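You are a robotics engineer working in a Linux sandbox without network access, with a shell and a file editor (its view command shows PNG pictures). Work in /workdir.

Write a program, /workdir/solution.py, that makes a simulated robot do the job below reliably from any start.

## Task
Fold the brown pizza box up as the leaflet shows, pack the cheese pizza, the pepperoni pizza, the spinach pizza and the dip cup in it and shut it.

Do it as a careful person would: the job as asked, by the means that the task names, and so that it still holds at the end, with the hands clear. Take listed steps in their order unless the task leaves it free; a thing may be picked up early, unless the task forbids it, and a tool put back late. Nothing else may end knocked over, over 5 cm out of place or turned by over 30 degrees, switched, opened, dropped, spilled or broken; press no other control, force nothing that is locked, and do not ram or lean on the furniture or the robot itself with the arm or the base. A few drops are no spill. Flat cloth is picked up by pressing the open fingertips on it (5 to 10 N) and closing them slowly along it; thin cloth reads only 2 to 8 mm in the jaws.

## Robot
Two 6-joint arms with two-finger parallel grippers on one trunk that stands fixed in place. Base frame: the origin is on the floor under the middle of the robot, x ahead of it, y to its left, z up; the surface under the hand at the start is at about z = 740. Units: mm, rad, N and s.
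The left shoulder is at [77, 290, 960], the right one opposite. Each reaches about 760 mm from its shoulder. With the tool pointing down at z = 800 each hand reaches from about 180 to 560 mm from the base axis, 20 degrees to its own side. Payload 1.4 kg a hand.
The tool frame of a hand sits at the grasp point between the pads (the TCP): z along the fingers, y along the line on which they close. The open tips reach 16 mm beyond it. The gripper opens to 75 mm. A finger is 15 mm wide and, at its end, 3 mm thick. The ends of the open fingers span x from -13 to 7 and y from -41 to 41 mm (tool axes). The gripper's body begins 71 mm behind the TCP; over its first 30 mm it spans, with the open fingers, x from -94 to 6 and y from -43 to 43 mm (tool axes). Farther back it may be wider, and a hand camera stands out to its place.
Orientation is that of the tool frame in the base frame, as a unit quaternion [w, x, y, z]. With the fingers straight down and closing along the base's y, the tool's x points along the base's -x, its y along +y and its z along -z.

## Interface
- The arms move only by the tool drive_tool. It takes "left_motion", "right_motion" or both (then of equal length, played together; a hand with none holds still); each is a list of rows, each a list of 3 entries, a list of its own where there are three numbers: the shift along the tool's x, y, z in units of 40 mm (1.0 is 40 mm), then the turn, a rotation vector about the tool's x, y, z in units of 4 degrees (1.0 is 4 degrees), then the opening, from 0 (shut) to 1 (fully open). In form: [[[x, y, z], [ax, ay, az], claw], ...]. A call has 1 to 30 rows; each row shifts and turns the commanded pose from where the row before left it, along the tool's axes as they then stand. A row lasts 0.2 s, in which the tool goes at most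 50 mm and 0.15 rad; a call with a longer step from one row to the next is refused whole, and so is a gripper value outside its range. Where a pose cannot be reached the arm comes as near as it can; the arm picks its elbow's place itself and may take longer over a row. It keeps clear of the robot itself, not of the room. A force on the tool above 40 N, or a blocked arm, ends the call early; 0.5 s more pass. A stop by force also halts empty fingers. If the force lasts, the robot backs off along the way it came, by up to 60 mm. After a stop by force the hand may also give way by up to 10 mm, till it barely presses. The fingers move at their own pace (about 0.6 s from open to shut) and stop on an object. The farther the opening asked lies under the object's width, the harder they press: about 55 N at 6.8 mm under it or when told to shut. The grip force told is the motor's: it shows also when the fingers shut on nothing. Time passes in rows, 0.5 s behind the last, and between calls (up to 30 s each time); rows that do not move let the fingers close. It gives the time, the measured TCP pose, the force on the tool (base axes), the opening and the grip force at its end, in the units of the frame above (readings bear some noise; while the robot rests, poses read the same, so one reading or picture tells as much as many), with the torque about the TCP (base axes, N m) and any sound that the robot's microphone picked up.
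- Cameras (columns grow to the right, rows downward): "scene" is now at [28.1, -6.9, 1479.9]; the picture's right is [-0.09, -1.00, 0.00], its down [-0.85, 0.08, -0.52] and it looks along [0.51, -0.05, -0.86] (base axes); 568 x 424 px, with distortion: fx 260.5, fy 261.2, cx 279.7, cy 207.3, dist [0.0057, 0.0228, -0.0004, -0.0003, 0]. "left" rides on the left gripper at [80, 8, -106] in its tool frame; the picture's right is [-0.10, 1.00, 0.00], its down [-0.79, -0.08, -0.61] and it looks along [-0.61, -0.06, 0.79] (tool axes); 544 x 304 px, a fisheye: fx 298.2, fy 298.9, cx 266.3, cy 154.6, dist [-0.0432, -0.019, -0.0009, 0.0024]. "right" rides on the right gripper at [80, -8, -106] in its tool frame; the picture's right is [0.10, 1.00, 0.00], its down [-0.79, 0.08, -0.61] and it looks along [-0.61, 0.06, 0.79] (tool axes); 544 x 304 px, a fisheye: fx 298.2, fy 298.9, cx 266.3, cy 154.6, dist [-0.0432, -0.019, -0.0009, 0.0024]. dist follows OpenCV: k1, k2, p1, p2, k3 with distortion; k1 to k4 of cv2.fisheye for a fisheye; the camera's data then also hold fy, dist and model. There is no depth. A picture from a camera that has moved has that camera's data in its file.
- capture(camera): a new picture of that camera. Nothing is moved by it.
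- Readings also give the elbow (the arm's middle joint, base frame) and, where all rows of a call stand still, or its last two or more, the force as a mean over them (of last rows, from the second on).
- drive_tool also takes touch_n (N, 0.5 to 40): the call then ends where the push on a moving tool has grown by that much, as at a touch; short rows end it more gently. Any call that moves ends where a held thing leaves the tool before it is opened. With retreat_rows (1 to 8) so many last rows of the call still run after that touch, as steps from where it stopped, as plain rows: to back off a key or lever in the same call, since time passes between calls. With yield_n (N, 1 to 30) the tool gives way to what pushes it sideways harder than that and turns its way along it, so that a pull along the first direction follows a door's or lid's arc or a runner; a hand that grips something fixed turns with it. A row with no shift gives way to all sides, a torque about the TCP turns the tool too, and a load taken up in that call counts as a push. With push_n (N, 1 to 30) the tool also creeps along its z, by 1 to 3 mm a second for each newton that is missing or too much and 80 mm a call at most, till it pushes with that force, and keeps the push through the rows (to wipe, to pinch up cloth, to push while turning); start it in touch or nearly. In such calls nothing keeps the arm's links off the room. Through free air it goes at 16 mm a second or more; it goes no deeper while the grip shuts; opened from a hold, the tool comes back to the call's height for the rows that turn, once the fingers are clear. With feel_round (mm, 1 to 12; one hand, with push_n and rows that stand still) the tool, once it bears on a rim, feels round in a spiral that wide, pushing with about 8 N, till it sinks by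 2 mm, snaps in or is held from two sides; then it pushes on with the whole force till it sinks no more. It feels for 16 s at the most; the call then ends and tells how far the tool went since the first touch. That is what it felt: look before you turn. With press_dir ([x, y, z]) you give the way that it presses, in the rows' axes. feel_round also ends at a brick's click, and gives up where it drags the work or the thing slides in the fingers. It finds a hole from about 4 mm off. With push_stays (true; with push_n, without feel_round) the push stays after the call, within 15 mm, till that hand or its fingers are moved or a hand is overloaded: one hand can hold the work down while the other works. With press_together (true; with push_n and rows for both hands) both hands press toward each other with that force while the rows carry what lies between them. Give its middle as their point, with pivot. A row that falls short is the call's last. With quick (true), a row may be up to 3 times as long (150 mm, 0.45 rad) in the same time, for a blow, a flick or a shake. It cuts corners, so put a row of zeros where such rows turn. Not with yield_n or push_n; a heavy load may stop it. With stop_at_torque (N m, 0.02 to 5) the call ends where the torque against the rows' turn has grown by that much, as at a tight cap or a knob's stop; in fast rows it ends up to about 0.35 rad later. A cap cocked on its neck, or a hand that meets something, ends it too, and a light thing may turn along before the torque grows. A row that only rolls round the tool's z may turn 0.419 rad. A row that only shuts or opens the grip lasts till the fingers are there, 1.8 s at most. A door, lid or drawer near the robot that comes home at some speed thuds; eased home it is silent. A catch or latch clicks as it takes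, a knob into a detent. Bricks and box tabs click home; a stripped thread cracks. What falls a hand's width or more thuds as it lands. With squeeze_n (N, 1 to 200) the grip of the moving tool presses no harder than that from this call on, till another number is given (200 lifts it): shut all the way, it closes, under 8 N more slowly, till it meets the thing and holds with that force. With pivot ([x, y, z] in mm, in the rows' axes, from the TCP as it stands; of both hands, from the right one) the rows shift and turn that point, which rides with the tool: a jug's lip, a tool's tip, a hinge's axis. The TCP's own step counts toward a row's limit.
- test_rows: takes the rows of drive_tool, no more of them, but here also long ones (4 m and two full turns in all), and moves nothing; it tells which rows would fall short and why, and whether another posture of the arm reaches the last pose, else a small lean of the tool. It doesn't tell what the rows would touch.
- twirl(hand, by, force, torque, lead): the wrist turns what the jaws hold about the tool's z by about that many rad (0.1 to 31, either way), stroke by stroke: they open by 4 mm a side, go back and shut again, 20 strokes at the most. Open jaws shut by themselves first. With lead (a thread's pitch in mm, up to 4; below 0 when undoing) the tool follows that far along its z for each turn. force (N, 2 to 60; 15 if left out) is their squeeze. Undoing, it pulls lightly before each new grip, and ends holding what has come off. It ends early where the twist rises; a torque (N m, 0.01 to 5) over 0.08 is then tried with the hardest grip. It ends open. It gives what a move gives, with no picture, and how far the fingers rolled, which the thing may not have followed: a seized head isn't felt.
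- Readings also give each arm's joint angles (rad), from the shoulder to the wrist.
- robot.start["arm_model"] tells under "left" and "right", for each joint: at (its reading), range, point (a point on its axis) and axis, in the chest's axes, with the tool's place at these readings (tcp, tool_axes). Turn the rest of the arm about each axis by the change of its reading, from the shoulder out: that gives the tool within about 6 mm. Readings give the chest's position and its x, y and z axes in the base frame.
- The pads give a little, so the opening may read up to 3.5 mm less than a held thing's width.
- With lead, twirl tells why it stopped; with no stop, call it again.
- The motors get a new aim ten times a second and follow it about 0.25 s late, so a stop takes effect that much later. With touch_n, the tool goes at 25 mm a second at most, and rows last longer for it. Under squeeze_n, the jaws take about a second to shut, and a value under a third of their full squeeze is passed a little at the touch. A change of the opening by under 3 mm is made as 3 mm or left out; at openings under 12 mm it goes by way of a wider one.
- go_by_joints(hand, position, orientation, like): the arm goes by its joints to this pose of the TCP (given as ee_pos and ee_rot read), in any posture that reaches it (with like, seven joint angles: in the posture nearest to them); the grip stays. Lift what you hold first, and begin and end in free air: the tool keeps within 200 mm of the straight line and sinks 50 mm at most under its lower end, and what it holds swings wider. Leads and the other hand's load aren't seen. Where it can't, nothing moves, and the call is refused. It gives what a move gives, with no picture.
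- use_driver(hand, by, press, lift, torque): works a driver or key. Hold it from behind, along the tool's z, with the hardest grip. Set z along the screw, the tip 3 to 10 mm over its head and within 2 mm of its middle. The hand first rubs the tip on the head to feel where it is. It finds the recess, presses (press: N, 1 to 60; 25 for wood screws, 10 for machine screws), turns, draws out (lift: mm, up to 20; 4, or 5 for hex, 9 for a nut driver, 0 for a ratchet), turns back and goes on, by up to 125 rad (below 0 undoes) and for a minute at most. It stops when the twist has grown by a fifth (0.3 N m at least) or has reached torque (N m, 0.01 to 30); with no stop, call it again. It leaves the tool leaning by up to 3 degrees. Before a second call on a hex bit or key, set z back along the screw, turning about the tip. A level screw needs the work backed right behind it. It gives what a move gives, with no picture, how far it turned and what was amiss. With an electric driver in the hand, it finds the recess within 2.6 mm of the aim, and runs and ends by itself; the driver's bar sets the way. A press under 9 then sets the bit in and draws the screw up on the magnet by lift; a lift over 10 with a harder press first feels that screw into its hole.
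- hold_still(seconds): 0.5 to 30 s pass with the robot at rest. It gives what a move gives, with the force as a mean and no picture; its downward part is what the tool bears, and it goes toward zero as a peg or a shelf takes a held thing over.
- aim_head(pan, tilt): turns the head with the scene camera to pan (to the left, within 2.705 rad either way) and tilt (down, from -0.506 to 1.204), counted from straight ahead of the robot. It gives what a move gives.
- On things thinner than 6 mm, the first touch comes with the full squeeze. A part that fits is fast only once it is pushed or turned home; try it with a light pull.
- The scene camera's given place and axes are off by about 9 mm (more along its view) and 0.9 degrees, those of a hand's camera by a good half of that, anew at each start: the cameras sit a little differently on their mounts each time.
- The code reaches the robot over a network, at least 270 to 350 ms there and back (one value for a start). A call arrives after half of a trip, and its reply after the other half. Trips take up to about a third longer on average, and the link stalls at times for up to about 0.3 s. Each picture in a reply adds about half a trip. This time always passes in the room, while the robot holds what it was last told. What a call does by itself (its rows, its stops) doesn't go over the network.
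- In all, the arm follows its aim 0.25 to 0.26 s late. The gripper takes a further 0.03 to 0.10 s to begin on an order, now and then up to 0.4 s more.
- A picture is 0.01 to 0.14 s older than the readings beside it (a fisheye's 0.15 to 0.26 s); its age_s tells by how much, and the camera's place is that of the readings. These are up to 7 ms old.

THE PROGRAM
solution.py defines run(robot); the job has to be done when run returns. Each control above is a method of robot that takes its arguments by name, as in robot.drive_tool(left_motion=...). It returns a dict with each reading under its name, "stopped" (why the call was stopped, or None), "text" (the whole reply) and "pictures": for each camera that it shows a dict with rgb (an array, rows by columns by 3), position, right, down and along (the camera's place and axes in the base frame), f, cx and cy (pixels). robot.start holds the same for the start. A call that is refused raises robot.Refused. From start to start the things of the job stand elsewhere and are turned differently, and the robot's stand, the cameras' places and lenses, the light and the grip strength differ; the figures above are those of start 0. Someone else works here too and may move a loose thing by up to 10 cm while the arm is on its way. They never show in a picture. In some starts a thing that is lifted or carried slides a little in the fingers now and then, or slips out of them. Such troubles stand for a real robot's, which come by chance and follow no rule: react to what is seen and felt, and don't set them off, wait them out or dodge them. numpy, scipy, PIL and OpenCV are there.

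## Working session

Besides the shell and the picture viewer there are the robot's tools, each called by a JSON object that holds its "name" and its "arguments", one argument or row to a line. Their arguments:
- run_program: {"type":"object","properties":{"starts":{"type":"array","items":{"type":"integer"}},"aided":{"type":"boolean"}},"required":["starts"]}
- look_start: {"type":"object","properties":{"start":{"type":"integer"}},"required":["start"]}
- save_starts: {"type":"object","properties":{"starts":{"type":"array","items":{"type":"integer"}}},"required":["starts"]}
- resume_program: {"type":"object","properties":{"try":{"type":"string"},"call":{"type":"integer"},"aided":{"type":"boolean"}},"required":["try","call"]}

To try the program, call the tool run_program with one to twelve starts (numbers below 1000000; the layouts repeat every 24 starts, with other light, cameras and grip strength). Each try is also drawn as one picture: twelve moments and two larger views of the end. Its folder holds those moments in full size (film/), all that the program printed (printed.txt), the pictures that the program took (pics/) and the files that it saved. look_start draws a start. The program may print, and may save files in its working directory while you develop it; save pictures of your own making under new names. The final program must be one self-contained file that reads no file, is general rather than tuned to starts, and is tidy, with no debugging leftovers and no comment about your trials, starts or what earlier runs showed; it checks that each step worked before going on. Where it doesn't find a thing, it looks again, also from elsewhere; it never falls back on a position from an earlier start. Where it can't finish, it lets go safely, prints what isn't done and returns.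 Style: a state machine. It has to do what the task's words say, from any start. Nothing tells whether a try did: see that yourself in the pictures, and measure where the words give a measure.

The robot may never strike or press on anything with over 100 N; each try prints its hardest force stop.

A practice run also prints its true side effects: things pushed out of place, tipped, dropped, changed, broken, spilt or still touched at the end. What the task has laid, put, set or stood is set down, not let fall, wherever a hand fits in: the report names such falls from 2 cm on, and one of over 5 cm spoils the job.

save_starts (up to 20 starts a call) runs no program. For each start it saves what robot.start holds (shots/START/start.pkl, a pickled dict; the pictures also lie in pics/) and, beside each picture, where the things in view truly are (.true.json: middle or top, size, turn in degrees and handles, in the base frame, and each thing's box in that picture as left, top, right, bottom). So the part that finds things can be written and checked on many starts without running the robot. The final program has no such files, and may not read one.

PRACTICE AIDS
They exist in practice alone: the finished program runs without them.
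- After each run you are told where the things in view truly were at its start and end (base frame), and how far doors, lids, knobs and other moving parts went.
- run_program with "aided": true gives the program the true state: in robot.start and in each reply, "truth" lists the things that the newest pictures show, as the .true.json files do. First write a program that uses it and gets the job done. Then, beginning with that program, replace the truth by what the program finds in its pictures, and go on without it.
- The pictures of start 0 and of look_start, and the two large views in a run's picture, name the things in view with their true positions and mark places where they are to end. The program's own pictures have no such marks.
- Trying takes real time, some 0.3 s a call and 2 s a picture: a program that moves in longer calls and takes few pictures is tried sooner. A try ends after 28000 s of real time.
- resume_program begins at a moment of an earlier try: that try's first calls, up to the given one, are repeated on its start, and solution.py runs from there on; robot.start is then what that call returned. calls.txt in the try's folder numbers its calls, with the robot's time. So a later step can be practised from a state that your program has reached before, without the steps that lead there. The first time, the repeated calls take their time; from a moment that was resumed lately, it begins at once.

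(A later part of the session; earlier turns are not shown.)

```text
truly, at the start (base frame, mm): brown pizza box middle [503.0, -32.0, 741.0], turned -16.0 degrees; cheese pizza middle [511.0, 449.0, 760.0], turned 54.0 degrees; brown pizza box inside top [503.0, -30.0, 743.0], turned -16.0 degrees; pepperoni pizza middle [588.0, -313.0, 760.0], turned 142.0 degrees; spinach pizza middle [430.0, 508.0, 760.0], turned 134.0 degrees; dip cup middle [490.0, -334.0, 762.0], turned 102.0 degrees; brown pizza box left front ear middle [358.0, -118.0, 741.0], turned to -0.0 degrees (shut 90.0, open 0.0); brown pizza box left side middle [392.0, 0.0, 741.0], turned to 0.0 degrees (shut 90.0, open 0.0); brown pizza box wall top middle [462.0, -174.0, 741.0], turned to -0.0 degrees (shut 90.0, open 0.0); brown pizza box front wall middle [470.0, -148.0, 741.0], turned to -0.0 degrees (shut 90.0, open 0.0); brown pizza box inner wall middle [455.0, -200.0, 741.0], turned to 0.0 degrees (shut 90.0, open 0.0); serving board middle [471.0, 478.0, 746.0], turned 54.0 degrees; brown pizza box left back ear middle [425.0, 115.0, 741.0], turned to 0.0 degrees (shut 90.0, open 0.0); brown pizza box right front ear middle [580.0, -181.0, 741.0], turned to -0.0 degrees (shut 90.0, open 0.0); serving board middle [539.0, -324.0, 746.0], turned 102.0 degrees; brown pizza box back wall middle [536.0, 84.0, 741.0], turned to -0.0 degrees (shut 90.0, open 0.0)
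truly, at the end (base frame, mm): brown pizza box middle [451.0, -97.0, 741.0], turned 5.0 degrees; cheese pizza middle [395.0, -49.0, 751.0], turned 5.0 degrees; brown pizza box inside top [451.0, -95.0, 743.0], turned 5.0 degrees; pepperoni pizza middle [411.0, -133.0, 751.0], turned -80.0 degrees; spinach pizza middle [490.0, -49.0, 751.0], turned 109.0 degrees; dip cup middle [495.0, -126.0, 753.0], turned 131.0 degrees; serving board middle [471.0, 478.0, 746.0], turned 54.0 degrees; serving board middle [539.0, -324.0, 746.0], turned 102.0 degrees; brown pizza box wall top middle [460.0, -190.0, 790.0], turned to 81.1 degrees (shut 90.0, open 0.0); brown pizza box front wall middle [460.0, -193.0, 766.0], turned to 89.5 degrees (shut 90.0, open 0.0); brown pizza box inner wall middle [460.0, -186.0, 767.0], turned to 97.9 degrees (shut 90.0, open 0.0); brown pizza box lid flap middle [459.0, -182.0, 769.0], turned to 86.9 degrees (shut 90.0, open 0.0)
truly, parts that move: brown pizza box left front ear turns from 90 (shut) to 0 (open) degrees: -0 at the start, -64.8 to 147.8 on the way, 89.6 at the end; brown pizza box left side turns from 90 (shut) to 0 (open) degrees: 0 at the start, -1.7 to 156.5 on the way, 91.2 at the end; brown pizza box wall top turns from 90 (shut) to 0 (open) degrees: -0 at the start, -0 to 98.3 on the way, 81.1 at the end; brown pizza box front wall turns from 90 (shut) to 0 (open) degrees: -0 at the start, -0 to 90.6 on the way, 89.5 at the end; brown pizza box inner wall turns from 90 (shut) to 0 (open) degrees: 0 at the start, 0 to 110.7 on the way, 97.9 at the end; brown pizza box left back ear turns from 90 (shut) to 0 (open) degrees: 0 at the start, -64.7 to 146.5 on the way, 89.5 at the end; brown pizza box right front ear turns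 from 90 (shut) to 0 (open) degrees: -0 at the start, -62.5 to 151.4 on the way, 89.6 at the end; brown pizza box back wall turns from 90 (shut) to 0 (open) degrees: -0 at the start, -2.1 to 90.5 on the way, 87.4 at the end
[6 calibrate] [47 shift] [69 side] make_fold: the finger has slipped off the card
got 0/0 1/0 1/0
[105 side] got 93/93 -34/-34 -33/-34
[145 side] got 93/93 -36/-36 -35/-36
[178 ear] got 93/90 92/92
[206 ear] got 91/88 92/92
[233 front] got 50/51 63/40 1/22
[268 tuck] got 90/90 74/79 95/100
[297 seat] #303 heard: click, click
[308 ear] make_fold: the box is not where it was
got -33/-34
[329 ear] got 86/86
[357 ear] got 89/87
[385 wing] make_fold: a move ended early: stopped in row 4 (left hand): the arm was blocked (hand on something outside); the commanded pose is now the measured one
got 4/3
[420 wing] got 103/104
[459 wing] got 55/52
[495 wing] got 104/104
[530 flap] got 67/66
[567 shift] [587 pack] [609 pack] [631 pack] [653 pack] [673 lid] [673 make_room] [673 shift] [693 lid] got 0/32 44/-1
[728 lid] make_fold: the box is not where it was
got 29/32 3/-1
[749 lid] got 36/39 4/0
[779 shut] got 95/87 83/93 63/87
[816 finish] The box is folded, packed and shut.
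[816 None]

start 8: the program ran to its end; ended at 1985 s after 669 calls; force stops 0; side effects: none; picture: runs/088_start8/film.png
truly, at the start (base frame, mm): brown pizza box middle [393.0, -63.0, 741.0], turned -3.0 degrees; cheese pizza middle [529.0, 551.0, 760.0], turned 112.0 degrees; brown pizza box inside top [393.0, -61.0, 743.0], turned -3.0 degrees; pepperoni pizza middle [603.0, -350.0, 760.0], turned 156.0 degrees; spinach pizza middle [436.0, 514.0, 760.0], turned -168.0 degrees; dip cup middle [513.0, -394.0, 762.0], turned 116.0 degrees; brown pizza box left front ear middle [271.0, -178.0, 741.0], turned to -0.0 degrees (shut 90.0, open 0.0); brown pizza box left side middle [278.0, -56.0, 741.0], turned to 0.0 degrees (shut 90.0, open 0.0); brown pizza box front wall middle [386.0, -183.0, 741.0], turned to -0.0 degrees (shut 90.0, open 0.0); brown pizza box wall top middle [384.0, -210.0, 741.0], turned to -0.0 degrees (shut 90.0, open 0.0); brown pizza box inner wall middle [383.0, -237.0, 741.0], turned to 0.0 degrees (shut 90.0, open 0.0); brown pizza box left back ear middle [285.0, 64.0, 741.0], turned to 0.0 degrees (shut 90.0, open 0.0); brown pizza box right front ear middle [501.0, -192.0, 741.0], turned to -0.0 degrees (shut 90.0, open 0.0); brown pizza box back wall middle [400.0, 58.0, 741.0], turned to -0.0 degrees (shut 90.0, open 0.0); brown pizza box right side middle [509.0, -69.0, 741.0], turned to 0.0 degrees (shut 90.0, open 0.0); serving board middle [482.0, 532.0, 746.0], turned 112.0 degrees
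truly, at the end (base frame, mm): brown pizza box middle [397.0, -68.0, 741.0], turned 0.0 degrees; cheese pizza middle [355.0, -28.0, 751.0], turned 124.0 degrees; brown pizza box inside top [397.0, -66.0, 743.0], turned 0.0 degrees; spinach pizza middle [433.0, -26.0, 751.0], turned 163.0 degrees; dip cup middle [361.0, -101.0, 753.0], turned 170.0 degrees; serving board middle [482.0, 532.0, 746.0], turned 112.0 degrees; serving board middle [558.0, -372.0, 746.0], turned 116.0 degrees; brown pizza box wall top middle [398.0, -162.0, 790.0], turned to 80.5 degrees (shut 90.0, open 0.0); brown pizza box front wall middle [398.0, -165.0, 766.0], turned to 89.5 degrees (shut 90.0, open 0.0); brown pizza box inner wall middle [398.0, -158.0, 767.0], turned to 98.5 degrees (shut 90.0, open 0.0); brown pizza box lid flap middle [398.0, -153.0, 771.0], turned to 87.4 degrees (shut 90.0, open 0.0)
truly, parts that move: brown pizza box left front ear turns from 90 (shut) to 0 (open) degrees: -0 at the start, -59.9 to 150.4 on the way, 89.6 at the end; brown pizza box left side turns from 90 (shut) to 0 (open) degrees: 0 at the start, 0 to 155 on the way, 91.2 at the end; brown pizza box front wall turns from 90 (shut) to 0 (open) degrees: -0 at the start, -0 to 90.6 on the way, 89.5 at the end; brown pizza box wall top turns from 90 (shut) to 0 (open) degrees: -0 at the start, -0 to 98.3 on the way, 80.5 at the end; brown pizza box inner wall turns from 90 (shut) to 0 (open) degrees: 0 at the start, 0 to 110.3 on the way, 98.5 at the end; brown pizza box left back ear turns from 90 (shut) to 0 (open) degrees: 0 at the start, -59.9 to 148.6 on the way, 89.5 at the end; brown pizza box right front ear turns from 90 (shut) to 0 (open) degrees: -0 at the start, -68.4 to 147.8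 on the way, 89.6 at the end; brown pizza box back wall turns from 90 (shut) to 0 (open) degrees: -0 at the start, -0.1 to 90.5 on the way, 87.4 at the end
[6 calibrate] [48 shift] [69 side] got 94/94 -40/-38 -39/-38
[109 side] got 93/92 -35/-33 -33/-33
[143 ear] got 91/88 91/92
[171 ear] got 89/88 92/92
[199 front] got 51/51 48/41 13/22
[234 tuck] got 89/90 82/78 95/101
[267 seat] #272 heard: click, click
[278 ear] got 82/82
[304 ear] got 91/89
[331 wing] make_fold: the finger has slipped off the card
got 2/2
[366 wing] got 103/104
[405 wing] got 99/98
[439 flap] got 68/69
[475 pack] pack: a move ended early: stopped in row 9 (left hand): the held thing left the tool; the commanded pose is now the measured one
[496 pack] [518 pack] [539 pack] [561 pack] [581 lid] [581 make_room] [581 shift] [600 lid] got 38/41 14/11
[634 shut] got 86/87 91/92 102/87
[669 finish] The box is folded, packed and shut.
[669 None]

start 9: the program ran to its end; ended at 2447 s after 817 calls; force stops 2, the hardest at 42 N; side effects: none; picture: runs/088_start9/film.png
truly, at the start (base frame, mm): brown pizza box middle [472.0, 31.0, 741.0], turned 20.0 degrees; cheese pizza middle [572.0, 441.0, 760.0], turned 1.0 degrees; brown pizza box inside top [472.0, 33.0, 743.0], turned 20.0 degrees; pepperoni pizza middle [467.0, -396.0, 760.0], turned -89.0 degrees; spinach pizza middle [569.0, 541.0, 760.0], turned 81.0 degrees; dip cup middle [545.0, -459.0, 762.0], turned -129.0 degrees; brown pizza box left lid wing middle [292.0, 221.0, 741.0], turned to 0.0 degrees (shut 90.0, open 0.0); brown pizza box left front ear middle [405.0, -123.0, 741.0], turned to -0.0 degrees (shut 90.0, open 0.0); brown pizza box lid middle [393.0, 254.0, 741.0], turned to -0.0 degrees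 (shut 90.0, open 0.0); brown pizza box left back ear middle [323.0, 106.0, 741.0], turned to 0.0 degrees (shut 90.0, open 0.0); brown pizza box back wall middle [432.0, 145.0, 741.0], turned to -0.0 degrees (shut 90.0, open 0.0); brown pizza box lid flap middle [355.0, 358.0, 741.0], turned to 0.0 degrees (shut 90.0, open 0.0); brown pizza box left side middle [363.0, -8.0, 741.0], turned to 0.0 degrees (shut 90.0, open 0.0); brown pizza box wall top middle [522.0, -108.0, 741.0], turned to -0.0 degrees (shut 90.0, open 0.0); brown pizza box front wall middle [513.0, -83.0, 741.0], turned to -0.0 degrees (shut 90.0, open 0.0); brown pizza box right lid wing middle [491.0, 292.0, 741.0], turned to 0.0 degrees (shut 90.0, open 0.0)
truly, at the end (base frame, mm): brown pizza box middle [465.0, -83.0, 741.0], turned -14.0 degrees; cheese pizza middle [433.0, -43.0, 751.0], turned -47.0 degrees; brown pizza box inside top [466.0, -81.0, 743.0], turned -14.0 degrees; pepperoni pizza middle [414.0, -106.0, 751.0], turned -48.0 degrees; spinach pizza middle [510.0, -62.0, 751.0], turned 21.0 degrees; dip cup middle [491.0, -128.0, 753.0], turned -103.0 degrees; serving board middle [506.0, -428.0, 746.0], turned -129.0 degrees; serving board middle [571.0, 491.0, 746.0], turned 1.0 degrees; brown pizza box wall top middle [442.0, -173.0, 790.0], turned to 87.2 degrees (shut 90.0, open 0.0); brown pizza box front wall middle [442.0, -177.0, 766.0], turned to 89.4 degrees (shut 90.0, open 0.0); brown pizza box inner wall middle [443.0, -170.0, 766.0], turned to 92.0 degrees (shut 90.0, open 0.0)
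truly, parts that move: brown pizza box left lid wing turns from 90 (shut) to 0 (open) degrees: 0 at the start, -1 to 172 on the way, 103.1 at the end; brown pizza box left front ear turns from 90 (shut) to 0 (open) degrees: -0 at the start, -68.6 to 146.1 on the way, 89.6 at the end; brown pizza box lid turns from 90 (shut) to 0 (open) degrees: -0 at the start, -1.2 to 91.8 on the way, 57 at the end; brown pizza box left back ear turns from 90 (shut) to 0 (open) degrees: 0 at the start, -68.5 to 155.8 on the way, 89 at the end; brown pizza box back wall turns from 90 (shut) to 0 (open) degrees: -0 at the start, -2.1 to 91.3 on the way, 53.4 at the end; brown pizza box lid flap turns from 90 (shut) to 0 (open) degrees: 0 at the start, 0 to 119.4 on the way, 70.1 at the end; brown pizza box left side turns from 90 (shut) to 0 (open) degrees: 0 at the start, -0.4 to 157.7 on the way, 91.6 at the end; brown pizza box wall top turns from 90 (shut) to 0 (open) degrees: -0 at the start, -0 to 98.4 on the way, 87.2 at the end
[6 calibrate] [47 shift] [68 side] got 94/94 -40/-39 -37/-39
[109 side] got 95/94 -38/-38 -38/-38
[144 ear] got 94/92 92/92
[173 ear] got 89/87 92/92
[201 front] got 54/52 62/48 0/15
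[237 tuck] #253 heard: click, click
got 89/90 77/79 95/100
[268 ear] got 77/76
[295 ear] got 91/90
[324 wing] got 104/104
[366 wing] got 104/104
[400 flap] got 70/70
[434 shift] [455 pack] pack: a move ended early: stopped in row 5 (left hand): the held thing left the tool; the commanded pose is now the measured one
[475 pack] [497 pack] [518 pack] [540 pack] [560 lid] [560 make_room] [560 shift] [581 lid] [581 make_room] [581 shift] [603 lid] got 25/27 51/50
[639 lid] solution.py:1223: RuntimeWarning: invalid value encountered in divide
  force = self.normal(slope) * np.interp(slope, (self.slope, 115, 180), (0, 170, 230)) / radius
got 51/50 56/52
[665 shut] shut: the box is not where it was
got 41/35 45/52 91/69
[683 shut] shut: a move ended early: stopped in row 4 (left hand): the force on the tool passed its limit at 42 N (the readings are from after the stop); the commanded pose is now the measured one
got 50/51 56/56 72/71
[710 shut] shut: a move ended early: stopped in row 4 (left hand): the force on the tool passed its limit at 40 N (the readings are from after the stop); the commanded pose is now the measured one
got 54/54 58/58 75/71
[735 shut] got 54/55 58/58 70/71
[787 shut] shut: a move ended early: right hand out of reach, approached as far as the arm can: row 2 (row 2: joint 6 at its end (1 is at the shoulder); short by 6.0 mm and 0.017 rad)
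got 53/53 57/57 70/70
[811 give_up] Not finished: the box is not shut
[817 None]

start 11: the program ran to its end; ended at 2540 s after 826 calls; force stops 9, the hardest at 45 N; side effects: none; picture: runs/088_start11/film.png
truly, at the start (base frame, mm): brown pizza box middle [413.0, -70.0, 741.0], turned 4.0 degrees; cheese pizza middle [599.0, 459.0, 760.0], turned 46.0 degrees; brown pizza box inside top [413.0, -68.0, 743.0], turned 4.0 degrees; pepperoni pizza middle [579.0, -386.0, 760.0], turned 114.0 degrees; spinach pizza middle [527.0, 529.0, 760.0], turned 126.0 degrees; dip cup middle [483.0, -358.0, 762.0], turned 74.0 degrees; serving board middle [563.0, 494.0, 746.0], turned 46.0 degrees; brown pizza box lid flap middle [391.0, 277.0, 741.0], turned to 0.0 degrees (shut 90.0, open 0.0); brown pizza box left front ear middle [306.0, -200.0, 741.0], turned to -0.0 degrees (shut 90.0, open 0.0); brown pizza box inner wall middle [425.0, -245.0, 741.0], turned to 0.0 degrees (shut 90.0, open 0.0); serving board middle [531.0, -372.0, 746.0], turned 74.0 degrees; brown pizza box wall top middle [423.0, -218.0, 741.0], turned to -0.0 degrees (shut 90.0, open 0.0); brown pizza box front wall middle [421.0, -191.0, 741.0], turned to -0.0 degrees (shut 90.0, open 0.0); brown pizza box left lid wing middle [292.0, 162.0, 741.0], turned to 0.0 degrees (shut 90.0, open 0.0); brown pizza box lid middle [398.0, 166.0, 741.0], turned to 0.0 degrees (shut 90.0, open 0.0)
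truly, at the end (base frame, mm): brown pizza box middle [407.0, -97.0, 741.0], turned 2.0 degrees; cheese pizza middle [449.0, -69.0, 751.0], turned 20.0 degrees; brown pizza box inside top [407.0, -96.0, 743.0], turned 2.0 degrees; pepperoni pizza middle [570.0, -388.0, 760.0], turned 115.0 degrees; spinach pizza middle [366.0, -69.0, 751.0], turned 76.0 degrees; dip cup middle [369.0, -130.0, 753.0], turned 128.0 degrees; serving board middle [563.0, 494.0, 746.0], turned 45.0 degrees; serving board middle [531.0, -372.0, 746.0], turned 74.0 degrees; brown pizza box wall top middle [410.0, -191.0, 790.0], turned to 86.0 degrees (shut 90.0, open 0.0); brown pizza box front wall middle [410.0, -194.0, 766.0], turned to 89.4 degrees (shut 90.0, open 0.0); brown pizza box inner wall middle [410.0, -187.0, 766.0], turned to 93.2 degrees (shut 90.0, open 0.0)
truly, parts that move: brown pizza box lid flap turns from 90 (shut) to 0 (open) degrees: 0 at the start, 0 to 114.6 on the way, 66.7 at the end; brown pizza box left front ear turns from 90 (shut) to 0 (open) degrees: -0 at the start, -48.7 to 150.2 on the way, 89.6 at the end; brown pizza box inner wall turns from 90 (shut) to 0 (open) degrees: 0 at the start, 0 to 110.2 on the way, 93.2 at the end; brown pizza box wall top turns from 90 (shut) to 0 (open) degrees: -0 at the start, -0 to 98.6 on the way, 86 at the end; brown pizza box front wall turns from 90 (shut) to 0 (open) degrees: -0 at the start, -0 to 90.6 on the way, 89.4 at the end; brown pizza box left lid wing turns from 90 (shut) to 0 (open) degrees: 0 at the start, 0 to 172 on the way, 103.1 at the end; brown pizza box lid turns from 90 (shut) to 0 (open) degrees: 0 at the start, -0.8 to 89.2 on the way, 50.8 at the end; brown pizza box back wall turns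 from 90 (shut) to 0 (open) degrees: -0 at the start, -2.3 to 91.1 on the way, 52.2 at the end
[6 calibrate] [47 shift] [66 side] make_fold: the finger has slipped off the card
got 1/0 0/0 1/0
[101 shift] [120 side] got 91/92 -31/-31 -30/-31
[158 side] got 91/91 -28/-26 -26/-26
[190 ear] got 89/88 92/92
[219 ear] got 91/90 91/91
[246 front] got 52/52 63/47 1/14
[282 tuck] got 91/90 75/79 95/100
[314 seat] #319 heard: click, click
[324 ear] got 77/76
[350 ear] got 88/88
[377 wing] make_fold: the finger has slipped off the card
got 1/0
[415 wing] got 104/102
[456 wing] got 104/104
[490 flap] got 68/68
[525 pack] [547 pack] pack: a move ended early: stopped in row 3 (right hand): the force on the tool passed its limit at 40 N (the readings are from after the stop); the commanded pose is now the measured one
[563 pack] pack: a move ended early: stopped in row 7 (right hand): the force on the tool passed its limit at 40 N (the readings are from after the stop); the commanded pose is now the measured one
[574 pack] [583 pack] [605 pack] [625 lid] [625 make_room] [625 shift] [645 lid] got 29/30 43/41
[681 lid] solution.py:1223: RuntimeWarning: invalid value encountered in divide
  force = self.normal(slope) * np.interp(slope, (self.slope, 115, 180), (0, 170, 230)) / radius
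got 36/35 38/40
[705 shut] shut: a move ended early: stopped in row 3 (left hand): the force on the tool passed its limit at 45 N (the readings are from after the stop); the commanded pose is now the measured one
got 49/51 53/50 70/67
[728 shut] shut: a move ended early: stopped in row 5 (left hand): the force on the tool passed its limit at 43 N (the readings are from after the stop); the commanded pose is now the measured one
got 50/51 49/50 68/67
[751 shut] shut: a move ended early: stopped in row 3 (left hand): the force on the tool passed its limit at 42 N (the readings are from after the stop); the commanded pose is now the measured one
got 53/52 49/51 72/67
[774 shut] shut: a move ended early: stopped in row 2 (left hand): the force on the tool passed its limit at 43 N (the readings are from after the stop); the commanded pose is now the measured one
got 51/51 49/50 73/67
[797 shut] shut: a move ended early: stopped in row 2 (left hand): the force on the tool passed its limit at 41 N (the readings are from after the stop); the commanded pose is now the measured one
got 51/52 51/51 70/67
[820 give_up] Not finished: the box is not shut
[826 None]

start 12: the program ran to its end; ended at 2244 s after 768 calls; force stops 1, the hardest at 45 N; side effects: none; picture: runs/088_start12/film.png
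truly, at the start (base frame, mm): brown pizza box middle [496.0, 67.0, 741.0], turned 29.0 degrees; cheese pizza middle [571.0, 489.0, 760.0], turned 71.0 degrees; brown pizza box inside top [496.0, 69.0, 743.0], turned 29.0 degrees; pepperoni pizza middle [508.0, -423.0, 760.0], turned 3.0 degrees; spinach pizza middle [476.0, 521.0, 760.0], turned 151.0 degrees; dip cup middle [569.0, -343.0, 762.0], turned -37.0 degrees; brown pizza box lid flap middle [330.0, 372.0, 741.0], turned to 0.0 degrees (shut 90.0, open 0.0); serving board middle [523.0, 505.0, 746.0], turned 71.0 degrees; brown pizza box right lid wing middle [475.0, 328.0, 741.0], turned to 0.0 degrees (shut 90.0, open 0.0); brown pizza box lid middle [383.0, 275.0, 741.0], turned to 0.0 degrees (shut 90.0, open 0.0); serving board middle [539.0, -383.0, 746.0], turned -37.0 degrees; brown pizza box left lid wing middle [289.0, 227.0, 741.0], turned to 0.0 degrees (shut 90.0, open 0.0)
truly, at the end (base frame, mm): brown pizza box middle [416.0, -82.0, 741.0], turned 2.0 degrees; serving board middle [523.0, 505.0, 746.0], turned 71.0 degrees; serving board middle [539.0, -383.0, 746.0], turned -37.0 degrees; brown pizza box wall top middle [419.0, -176.0, 790.0], turned to 86.8 degrees (shut 90.0, open 0.0); brown pizza box front wall middle [419.0, -179.0, 766.0], turned to 89.4 degrees (shut 90.0, open 0.0); brown pizza box inner wall middle [419.0, -172.0, 766.0], turned to 92.3 degrees (shut 90.0, open 0.0)
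truly, parts that move: brown pizza box lid flap turns from 90 (shut) to 0 (open) degrees: 0 at the start, 0 to 111.9 on the way, 85.9 at the end; brown pizza box right lid wing turns from 90 (shut) to 0 (open) degrees: 0 at the start, 0 to 172 on the way, 103 at the end; brown pizza box lid turns from 90 (shut) to 0 (open) degrees: 0 at the start, -1.2 to 93.8 on the way, 93.8 at the end; brown pizza box left lid wing turns from 90 (shut) to 0 (open) degrees: 0 at the start, 0 to 172 on the way, 102.9 at the end; brown pizza box right side turns from 90 (shut) to 0 (open) degrees: 0 at the start, 0 to 157.7 on the way, 91.5 at the end; brown pizza box right back ear turns from 90 (shut) to 0 (open) degrees: 0 at the start, -68.6 to 131.8 on the way, 89.7 at the end; brown pizza box back wall turns from 90 (shut) to 0 (open) degrees: -0 at the start, -2.2 to 90.9 on the way, 87.5 at the end; brown pizza box right front ear turns from 90 (shut) to 0 (open) degrees: -0 at the start, -68.6 to 148.5 on the way, 89.6 at the end
[5 calibrate] [46 shift] [67 shift] [89 side] make_fold: the finger has slipped off the card
got 0/0 1/0 2/0
[124 side] got 94/94 -38/-38 -37/-38
[164 side] got 90/90 -22/-21 -21/-21
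[196 ear] got 89/89 92/92
[224 ear] got 91/89 90/90
[252 shift] [273 front] got 52/52 62/47 0/14
[311 tuck] got 91/90 80/79 94/100
[344 seat] #350 heard: click, click
[355 ear] got 79/78
[381 ear] got 90/90
[408 wing] make_fold: the finger has slipped off the card
got 3/2
[441 wing] got 103/104
[480 wing] got 105/104
[514 flap] got 67/66
[551 pack] [573 pack] [594 pack] pack: the fingers have missed the spinach pizza
[612 pack] [634 pack] [654 lid] [654 make_room] [654 shift] [674 lid] got 37/35 40/42
[710 shut] shut: a move ended early: stopped in row 5 (left hand): the force on the tool passed its limit at 45 N (the readings are from after the stop); the commanded pose is now the measured one
got 48/47 43/46 73/66
[733 shut] got 88/88 89/94 67/86
[768 finish] The box is folded, packed and shut.
[768 None]

start 14: the program ran to its end; ended at 1846 s after 623 calls; force stops 0; side effects: none; picture: runs/088_start14/film.png
truly, at the start (base frame, mm): brown pizza box middle [489.0, 6.0, 741.0], turned 20.0 degrees; cheese pizza middle [615.0, 368.0, 760.0], turned -171.0 degrees; brown pizza box inside top [488.0, 7.0, 743.0], turned 20.0 degrees; pepperoni pizza middle [544.0, -515.0, 760.0], turned 111.0 degrees; spinach pizza middle [631.0, 269.0, 760.0], turned -91.0 degrees; dip cup middle [449.0, -483.0, 762.0], turned 71.0 degrees; brown pizza box left front ear middle [423.0, -149.0, 741.0], turned to -0.0 degrees (shut 90.0, open 0.0); brown pizza box left side middle [380.0, -34.0, 741.0], turned to 0.0 degrees (shut 90.0, open 0.0); brown pizza box lid flap middle [370.0, 332.0, 741.0], turned to 0.0 degrees (shut 90.0, open 0.0); brown pizza box left back ear middle [339.0, 79.0, 741.0], turned to 0.0 degrees (shut 90.0, open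 0.0); brown pizza box front wall middle [530.0, -108.0, 741.0], turned to -0.0 degrees (shut 90.0, open 0.0); brown pizza box wall top middle [540.0, -133.0, 741.0], turned to -0.0 degrees (shut 90.0, open 0.0); brown pizza box inner wall middle [549.0, -159.0, 741.0], turned to 0.0 degrees (shut 90.0, open 0.0); brown pizza box left lid wing middle [307.0, 194.0, 741.0], turned to 0.0 degrees (shut 90.0, open 0.0); brown pizza box lid middle [408.0, 228.0, 741.0], turned to 0.0 degrees (shut 90.0, open 0.0); brown pizza box right lid wing middle [506.0, 267.0, 741.0], turned to 0.0 degrees (shut 90.0, open 0.0)
truly, at the end (base frame, mm): brown pizza box middle [407.0, -79.0, 741.0], turned 0.0 degrees; serving board middle [496.0, -499.0, 746.0], turned 71.0 degrees; brown pizza box wall top middle [407.0, -173.0, 790.0], turned to 89.5 degrees (shut 90.0, open 0.0); brown pizza box front wall middle [407.0, -176.0, 766.0], turned to 89.4 degrees (shut 90.0, open 0.0); brown pizza box inner wall middle [407.0, -169.0, 766.0], turned to 89.7 degrees (shut 90.0, open 0.0); brown pizza box lid flap middle [407.0, -164.0, 775.0], turned to 88.1 degrees (shut 90.0, open 0.0); serving board middle [623.0, 318.0, 746.0], turned -171.0 degrees
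truly, parts that move: brown pizza box left front ear turns from 90 (shut) to 0 (open) degrees: -0 at the start, -51.8 to 146.1 on the way, 89.6 at the end; brown pizza box left side turns from 90 (shut) to 0 (open) degrees: 0 at the start, 0 to 152.6 on the way, 89.2 at the end; brown pizza box lid flap turns from 90 (shut) to 0 (open) degrees: 0 at the start, 0 to 116.7 on the way, 88.1 at the end; brown pizza box left back ear turns from 90 (shut) to 0 (open) degrees: 0 at the start, -51.8 to 148 on the way, 89.4 at the end; brown pizza box front wall turns from 90 (shut) to 0 (open) degrees: -0 at the start, -0.4 to 90.6 on the way, 89.4 at the end; brown pizza box wall top turns from 90 (shut) to 0 (open) degrees: -0 at the start, -0 to 98.5 on the way, 89.5 at the end; brown pizza box inner wall turns from 90 (shut) to 0 (open) degrees: 0 at the start, 0 to 110.9 on the way, 89.7 at the end; brown pizza box left lid wing turns from 90 (shut) to 0 (open) degrees: 0 at the start, 0 to 172 on the way, 103 at the end
[6 calibrate] [48 shift] [70 shift] [90 side] got 93/94 -38/-38 -37/-38
[130 side] got 92/91 -29/-28 -28/-28
[161 ear] got 90/87 93/92
[188 ear] got 88/86 92/91
[217 front] got 52/52 51/55 7/2
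[253 tuck] #267 heard: click, click
got 91/89 79/90 95/90
[284 ear] got 86/85
[310 ear] got 88/87
[337 wing] got 103/104
[376 wing] got 105/104
[409 flap] got 70/69
[444 pack] [466 pack] [488 pack] [510 pack] [531 lid] [531 make_room] [531 shift] [552 lid] got 41/41 7/7
[588 shut] got 88/87 90/91 64/88
[623 finish] The box is folded, packed and shut.
[623 None]

start 20: the program ran to its end; ended at 2143 s after 716 calls; force stops 0; side effects: none; picture: runs/088_start20/film.png
truly, at the start (base frame, mm): brown pizza box middle [391.0, 47.0, 741.0], turned -150.0 degrees; cheese pizza middle [578.0, 297.0, 760.0], turned -74.0 degrees; brown pizza box inside top [392.0, 46.0, 743.0], turned -150.0 degrees; pepperoni pizza middle [604.0, -421.0, 760.0], turned 154.0 degrees; spinach pizza middle [674.0, 325.0, 760.0], turned 6.0 degrees; dip cup middle [513.0, -462.0, 762.0], turned 114.0 degrees; brown pizza box right lid wing middle [418.0, -213.0, 741.0], turned to 0.0 degrees (shut 90.0, open 0.0); brown pizza box right back ear middle [350.0, -114.0, 741.0], turned to 0.0 degrees (shut 90.0, open 0.0); brown pizza box lid middle [508.0, -158.0, 741.0], turned to 0.0 degrees (shut 90.0, open 0.0); brown pizza box back wall middle [451.0, -58.0, 741.0], turned to -0.0 degrees (shut 90.0, open 0.0); brown pizza box right side middle [291.0, -10.0, 741.0], turned to 0.0 degrees (shut 90.0, open 0.0); brown pizza box lid flap middle [563.0, -255.0, 741.0], turned to 0.0 degrees (shut 90.0, open 0.0); brown pizza box left lid wing middle [602.0, -109.0, 741.0], turned to 0.0 degrees (shut 90.0, open 0.0); brown pizza box left back ear middle [551.0, 0.0, 741.0], turned to 0.0 degrees (shut 90.0, open 0.0); brown pizza box inner wall middle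 [305.0, 200.0, 741.0], turned to 0.0 degrees (shut 90.0, open 0.0); brown pizza box left front ear middle [431.0, 211.0, 741.0], turned to -0.0 degrees (shut 90.0, open 0.0)
truly, at the end (base frame, mm): brown pizza box middle [398.0, 76.0, 741.0], turned -179.0 degrees; cheese pizza middle [354.0, 111.0, 751.0], turned -33.0 degrees; brown pizza box inside top [398.0, 74.0, 743.0], turned -179.0 degrees; pepperoni pizza middle [604.0, -421.0, 760.0], turned 154.0 degrees; spinach pizza middle [674.0, 325.0, 760.0], turned 6.0 degrees; dip cup middle [513.0, -462.0, 762.0], turned 114.0 degrees; serving board middle [558.0, -442.0, 746.0], turned 114.0 degrees; brown pizza box lid flap middle [402.0, -259.0, 760.0], turned to 69.1 degrees (shut 90.0, open 0.0); brown pizza box wall top middle [397.0, 170.0, 790.0], turned to 81.2 degrees (shut 90.0, open 0.0); brown pizza box right lid wing middle [318.0, -164.0, 760.0], turned to 103.5 degrees (shut 90.0, open 0.0); brown pizza box front wall middle [397.0, 173.0, 766.0], turned to 89.5 degrees (shut 90.0, open 0.0); brown pizza box inner wall middle [397.0, 166.0, 767.0], turned to 97.8 degrees (shut 90.0, open 0.0); brown pizza box lid middle [400.0, -160.0, 741.0], turned to -0.0 degrees (shut 90.0, open 0.0)
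truly, parts that move: brown pizza box right lid wing turns from 90 (shut) to 0 (open) degrees: 0 at the start, 0 to 172 on the way, 103.5 at the end; brown pizza box right back ear turns from 90 (shut) to 0 (open) degrees: 0 at the start, -42.4 to 151.3 on the way, 90 at the end; brown pizza box lid turns from 90 (shut) to 0 (open) degrees: 0 at the start, -1.4 to 0.2 on the way, -0 at the end; brown pizza box back wall turns from 90 (shut) to 0 (open) degrees: -0 at the start, -2.2 to 0.2 on the way, 0 at the end; brown pizza box right side turns from 90 (shut) to 0 (open) degrees: 0 at the start, 0 to 150 on the way, 90 at the end; brown pizza box lid flap turns from 90 (shut) to 0 (open) degrees: 0 at the start, 0 to 117.3 on the way, 69.1 at the end; brown pizza box left lid wing turns from 90 (shut) to 0 (open) degrees: 0 at the start, 0 to 172 on the way, 103.4 at the end; brown pizza box left back ear turns from 90 (shut) to 0 (open) degrees: 0 at the start, -64.4 to 127.1 on the way, 75.2 at the end
[6 calibrate] [47 shift] [66 shift] [87 shift] [108 side] got 93/93 -33/-35 -35/-35
[150 shift] [170 side] make_fold: the finger has slipped off the card
got 0/0 0/0 2/0
[204 side] got 90/90 -23/-22 -22/-22
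[241 ear] got 90/88 92/92
[270 ear] got 90/90 91/90
[301 front] got 49/52 66/48 0/15
[338 tuck] #355 heard: click, click
got 90/90 93/79 95/100
[370 ear] got 77/75
[397 ear] got 92/90
[426 wing] got 102/104
[466 wing] make_fold: the finger has slipped off the card
got 5/4
[500 wing] make_fold: the finger has slipped off the card
got 52/50
[532 wing] got 105/104
[567 flap] got 69/69
[601 pack] [622 pack] pack: the pepperoni pizza is not found
[635 pack] pack: the pepperoni pizza is not found
[648 pack] pack: the pepperoni pizza is not found
[684 pack] pack: the pepperoni pizza is not found
[697 pack] pack: the pepperoni pizza is not found
[710 give_up] Not finished: not packed: pepperoni pizza, spinach pizza, dip cup; the box is not shut
[716 None]
```

```bash
cd /workdir; cat /tmp/d1.txt /tmp/d2.txt | grep -v "^The box" | cut -c1-330; for a in "2 589 624" "3 494 520" "4 609 635" "20 622 648" "11 547 583"; do set -- $a; echo "-- $1"; awk -F'[# ]' -v a=$2 -v b=$3 '$2>=a && $2<=b' runs/088_start$1/detail.txt | grep "transfer [a-z]* [pc]\|disc\|seen\|width" | cut -c1-130 | head -14; done
```

```text
0 278.0 shift[390. -84.] side4.0 side3.4 ear1.6 ear2.8 front2.7 tuck1.7 ear3.6 ear2.0 wing3.2 wing3.1 flap1.4 h55 pack(0.0,0) h66 pack(0.5,0) h66 pack(2.2,0) h66 pack(2.2,0) lid5.5 shut t=1381 cpu=81
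1 278.0 shift[390. -30.] side3.9 side3.4 ear1.3 ear3.6 front2.7 tuck1.7 ear3.6 ear2.5 wing3.3 wing3.6 flap1.4 h59 pack(0.0,0) h64 pack(0.6,0) h62 pack(2.2,0) h67 pack(2.2,0) lid4.7 shut t=1382 cpu=81
2 238.0 shift[410. -84.] side4.8 side3.6 ear1.6 ear3.0 front2.7 tuck1.7 ear3.6 ear2.0 wing4.1 wing4.7 flap1.4 h111 pack(5.6,36) h66 pack(4.0,22) h64 pack(0.9,12) h68 pack(0.0,0) lid5.6 shut t=1383 cpu=119
4 282.0 shift[390. -84.] side4.0 side3.4 ear1.6 ear2.8 front2.7 tuck1.7 ear3.6 ear2.0 wing3.2 wing3.1 flap1.4 h58 pack(0.0,0) h65 pack(4.1,22) h66 pack(2.9,12) h67 pack(0.0,0) lid5.4 shut t=1366 cpu=139
5 330.0 shift[395. -84.] side4.1 side3.4 ear1.6 ear2.8 front3.1 tuck1.7 ear3.6 ear2.0 wing3.3 wing3.3 flap1.4 shift[432. -84.] h59 pack(4.4,30) h67 pack(0.0,0) h205 pack(5.9,36) h67 pack(2.7,12) lid6.0 shut t=1411 cpu=222
7 274.0 shift[385. -60.] side3.8 side3.4 ear1.6 ear2.8 front2.7 tuck1.7 ear3.6 ear2.2 wing3.1 wing3.1 flap1.4 h59 pack(0.5,0) h66 pack(1.5,0) h66 pack(2.2,0) h65 pack(11.0,42) lid5.0 shut t=1384 cpu=158
8 290.0 shift[395. -84.] side4.1 side3.4 ear1.6 ear2.8 front2.7 tuck1.7 ear3.6 ear2.0 wing3.3 wing3.3 flap1.4 h65 pack(3.0,22) h63 pack(4.1,22) h58 pack(0.0,0) h66 pack(0.0,0) lid5.5 shut t=1348 cpu=194
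9 326.0 shift[395. -84.] side4.1 side3.4 ear1.6 ear2.8 front3.1 tuck1.7 ear3.6 ear2.0 wing3.3 wing3.3 flap1.4 shift[428. -84.] h65 pack(3.0,22) h67 pack(0.1,0) h63 pack(3.5,22) h67 pack(2.6,12) lid5.9 shut t=1403 cpu=196
11 270.0 shift[380. -66.] side3.7 side3.1 ear1.6 ear2.8 front2.7 tuck1.7 ear3.6 ear2.1 wing3.1 wing3.1 flap1.4 h127 pack(3.0,22) h66 pack(3.0,12) h64 pack(1.1,12) h67 pack(2.2,0) lid5.1 shut t=1371 cpu=205
12 286.0 shift[395. -84.] side4.1 side3.4 ear1.6 ear2.8 front2.7 tuck1.7 ear3.6 ear2.0 wing3.3 wing3.3 flap1.4 h65 pack(3.0,22) h66 pack(0.4,0) h58 pack(0.0,0) h65 pack(2.5,12) lid5.6 shut t=1363 cpu=235
13 238.0 shift[ 410. -102.] side4.9 side3.5 ear1.6 ear3.1 front2.7 tuck1.7 ear3.6 ear2.0 wing4.2 wing4.8 flap1.4 h56 pack(0.0,0) h66 pack(0.5,0) h66 pack(3.0,22) h68 pack(2.6,0) lid6.1 shut t=1396 cpu=281
14 278.0 shift[390. -84.] side4.0 side3.4 ear1.6 ear2.8 front2.7 tuck1.7 ear3.6 ear2.0 wing3.2 wing3.1 flap1.4 h65 pack(3.0,22) h66 pack(4.1,22) h63 pack(3.7,22) h68 pack(0.0,0) lid5.4 shut t=1364 cpu=79
15 242.0 shift[ 410. -144.] side4.8 side3.7 ear1.8 ear2.9 front2.7 tuck1.7 ear3.5 ear2.0 wing4.2 wing4.5 flap1.4 h51 pack(1.6,12) h67 pack(1.1,0) h66 pack(3.7,22) h64 pack(2.4,30) lid make_room6.3 shift[ 355. -126.] lid6.4 shut t=1414 cpu=112
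16 334.0 shift[395. -84.] side4.1 side3.4 ear1.6 ear2.8 front3.1 tuck1.7 ear3.7 ear2.0 wing3.3 wing3.3 flap1.4 shift[436. -84.] h58 pack(0.6,12) h65 pack(6.3,36) h64 pack(2.9,22) h66 pack(2.8,22) lid6.1 shut t=1405 cpu=88
17 346.0 shift[395. -84.] side4.8 side3.4 ear1.6 ear2.8 front3.1 tuck1.7 ear3.7 ear2.0 wing3.6 wing3.3 flap1.4 shift[448. -84.] h62 pack(5.7,36) h65 pack(7.7,42) !!pack: the spinach pizza cannot be taken into the box  pack h65 pack(2.8,22) lid make_room5.1 shift[448. -66.] lid7.2 shut t=1413 cpu=132
18 219.59999999999997 shift[ 395. -138.] side4.0 side3.6 ear1.7 ear2.9 front2.7 tuck1.7 ear3.6 ear2.0 wing3.8 wing4.4 flap1.4 h56 pack(1.5,12) h67 pack(0.8,0) h64 pack(3.3,22) h65 pack(2.6,22) lid make_room6.2 shift[ 375. -120.] lid7.3 shut t=1409 cpu=265
Not finished: the box is not shut
19 330.0 shift[ 395. -156.] side4.0 side3.4 ear1.8 ear3.0 front3.2 tuck1.7 ear3.5 ear2.0 wing3.8 wing3.2 flap1.4 shift[ 432. -138.] h56 pack(1.2,12) h67 pack(2.8,0) h65 pack(3.9,22) h63 pack(2.4,30) lid make_room give_up t=1212 cpu=222
20 218.0 shift[395.  60.] side3.9 side3.5 ear1.6 ear2.8 front2.7 tuck1.7 ear3.6 ear2.0 wing3.5 wing3.9 flap1.4 h66 pack(2.6,0) h65 pack(3.0,22) h65 pack(6.0,36) h59 pack(0.3,12) lid5.1 shut t=1390 cpu=197
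21 267.59999999999997 shift[380.  84.] side3.6 side3.4 ear1.6 ear2.8 front2.7 tuck1.7 ear3.6 ear2.0 wing3.1 wing3.0 flap1.4 h66 pack(0.7,0) h58 pack(0.0,0) h66 pack(3.0,0) h65 pack(1.6,22) lid5.4 shut t=1365 cpu=203
22 242.0 shift[355. -78.] side3.0 side make_room3.6 shift[410. -78.] side4.7 ear1.6 ear2.8 front2.7 tuck1.7 ear3.6 ear2.0 wing4.1 wing4.7 shift[395. -84.] flap1.4 h56 pack(0.0,0) h66 pack(0.4,0) h66 pack(2.2,0) h66 pack(2.2,0) lid5.6 shut t=1460 cpu=387
23 290.0 shift[395. -84.] side4.1 side3.4 ear1.6 ear2.8 front2.7 tuck1.7 ear3.6 ear2.0 wing3.3 wing3.3 flap1.4 h58 pack(0.0,0) h64 pack(0.4,0) h66 pack(2.8,12) h66 pack(2.5,12) lid5.6 shut t=1368 cpu=234
-- 2
#589 transfer pepperoni pizza 4.1 right 22 [ 41. -37.  14.] [-0.9  0.2 -0.4] [-0.8  0.5 -0.4]
#592 disc pepperoni pizza 0.96 21.08 13.8
#592 disc green 0.0
#592 seen pepperoni pizza [ 582.2 -443.9  752. ] moved 7.959452863907842 [ 583.  -446.   751.5]
#595 disc pepperoni pizza 0.42 18.56 -1.7
#602 transfer pepperoni pizza 4.1 right 22 [ 41. -37.  14.] [-0.9  0.2 -0.4] [-0.8  0.5 -0.4]
#605 disc pepperoni pizza 0.94 21.11 14.1
#605 disc green 0.0
#605 seen pepperoni pizza [ 582.  -445.4  752. ] moved 9.124187772864444 [ 583.  -446.   751.5]
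#608 disc pepperoni pizza 0.46 21.65 16.4
#624 transfer spinach pizza 1.0 left 12 [-41.  41.  14.] [-1.  -0.  -0.2] [-0.8  0.5 -0.2]
-- 3
#494 transfer spinach pizza 2.7 left 0 [41. 41. 14.] [-1.   0.2  0. ] [0.8 0.5 0. ]
#497 disc spinach pizza 1.0 20.91 12.9
#497 disc green 0.0
#497 seen spinach pizza [463.8 590.5 752. ] moved 8.384954591723574 [466.  595.  751.5]
#500 disc spinach pizza 0.35 21.97 19.6
#507 transfer spinach pizza 2.7 left 0 [41. 41. 14.] [-1.   0.2  0. ] [0.8 0.5 0. ]
#510 disc spinach pizza 0.96 20.85 12.4
#510 disc green 0.0
#510 seen spinach pizza [463.8 590.5 752. ] moved 8.355241866564743 [466.  595.  751.5]
#513 disc spinach pizza 0.44 23.83 30.0
-- 4
#609 transfer spinach pizza 3.0 left 0 [41. 41. 14.] [-0.7  0.7  0. ] [0.8 0.5 0. ]
#612 disc spinach pizza 0.94 21.11 14.8
#612 disc green 0.0
#612 seen spinach pizza [545.4 442.6 752. ] moved 5.997991948946328 [548.  441.  751.5]
#622 transfer spinach pizza 3.0 left 0 [41. 41. 14.] [-0.7  0.7  0. ] [0.8 0.5 0. ]
#625 disc spinach pizza 0.98 20.97 13.6
#625 disc green 0.0
#625 seen spinach pizza [544.7 442.2 752. ] moved 5.191994494028686 [548.  441.  751.5]
-- 20
#622 transfer pepperoni pizza 1.1 right 22 [41. 41. 14.] [-0.9  0.2 -0.4] [-0.9 -0.2 -0.4]
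#625 disc pepperoni pizza 1.0 20.54 10.2
#625 disc green 0.0
#625 seen pepperoni pizza [ 592.2 -427.9  752. ] moved 5.8183214715321565 [ 604.  -421.   751.5]
#628 disc pepperoni pizza 0.48 17.48 -9.7
#635 transfer pepperoni pizza 1.1 right 22 [41. 41. 14.] [-0.9  0.2 -0.4] [-0.9 -0.2 -0.4]
#638 disc pepperoni pizza 1.0 20.64 10.9
#638 disc green 0.0
#638 seen pepperoni pizza [ 593.  -427.9  752. ] moved 6.205163887699516 [ 604.  -421.   751.5]
#641 disc pepperoni pizza 0.44 17.12 -12.1
-- 11
#547 transfer pepperoni pizza 1.5 right 0 [-41. -37.  14.] [-0.1  1.   0. ] [-0.7 -0.7  0. ]
#550 disc pepperoni pizza 1.0 20.86 12.5
#550 disc green 0.0
#550 seen pepperoni pizza [ 572.7 -387.8  752. ] moved 8.166040408413702 [ 579.  -386.   751.5]
#553 disc pepperoni pizza 1.0 20.84 12.3
#553 disc green 0.0
#553 seen pepperoni pizza [ 578.4 -392.   752. ] moved 7.110522820884777 [ 579.  -386.   751.5]
#563 transfer pepperoni pizza 1.1 right 0 [-41. -37.  14.] [-0.3  0.9  0. ] [-0.7 -0.7  0. ]
#566 disc pepperoni pizza 1.0 20.87 12.6
#566 disc green 0.0
#566 seen pepperoni pizza [ 569.4 -388.9  752. ] moved 10.198424654863215 [ 575.  -386.   751.5]
#583 transfer spinach pizza 1.5 left 12 [-41.  41.  14.] [-0.9 -0.4 -0.2] [-0.8  0.6 -0.2]
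```

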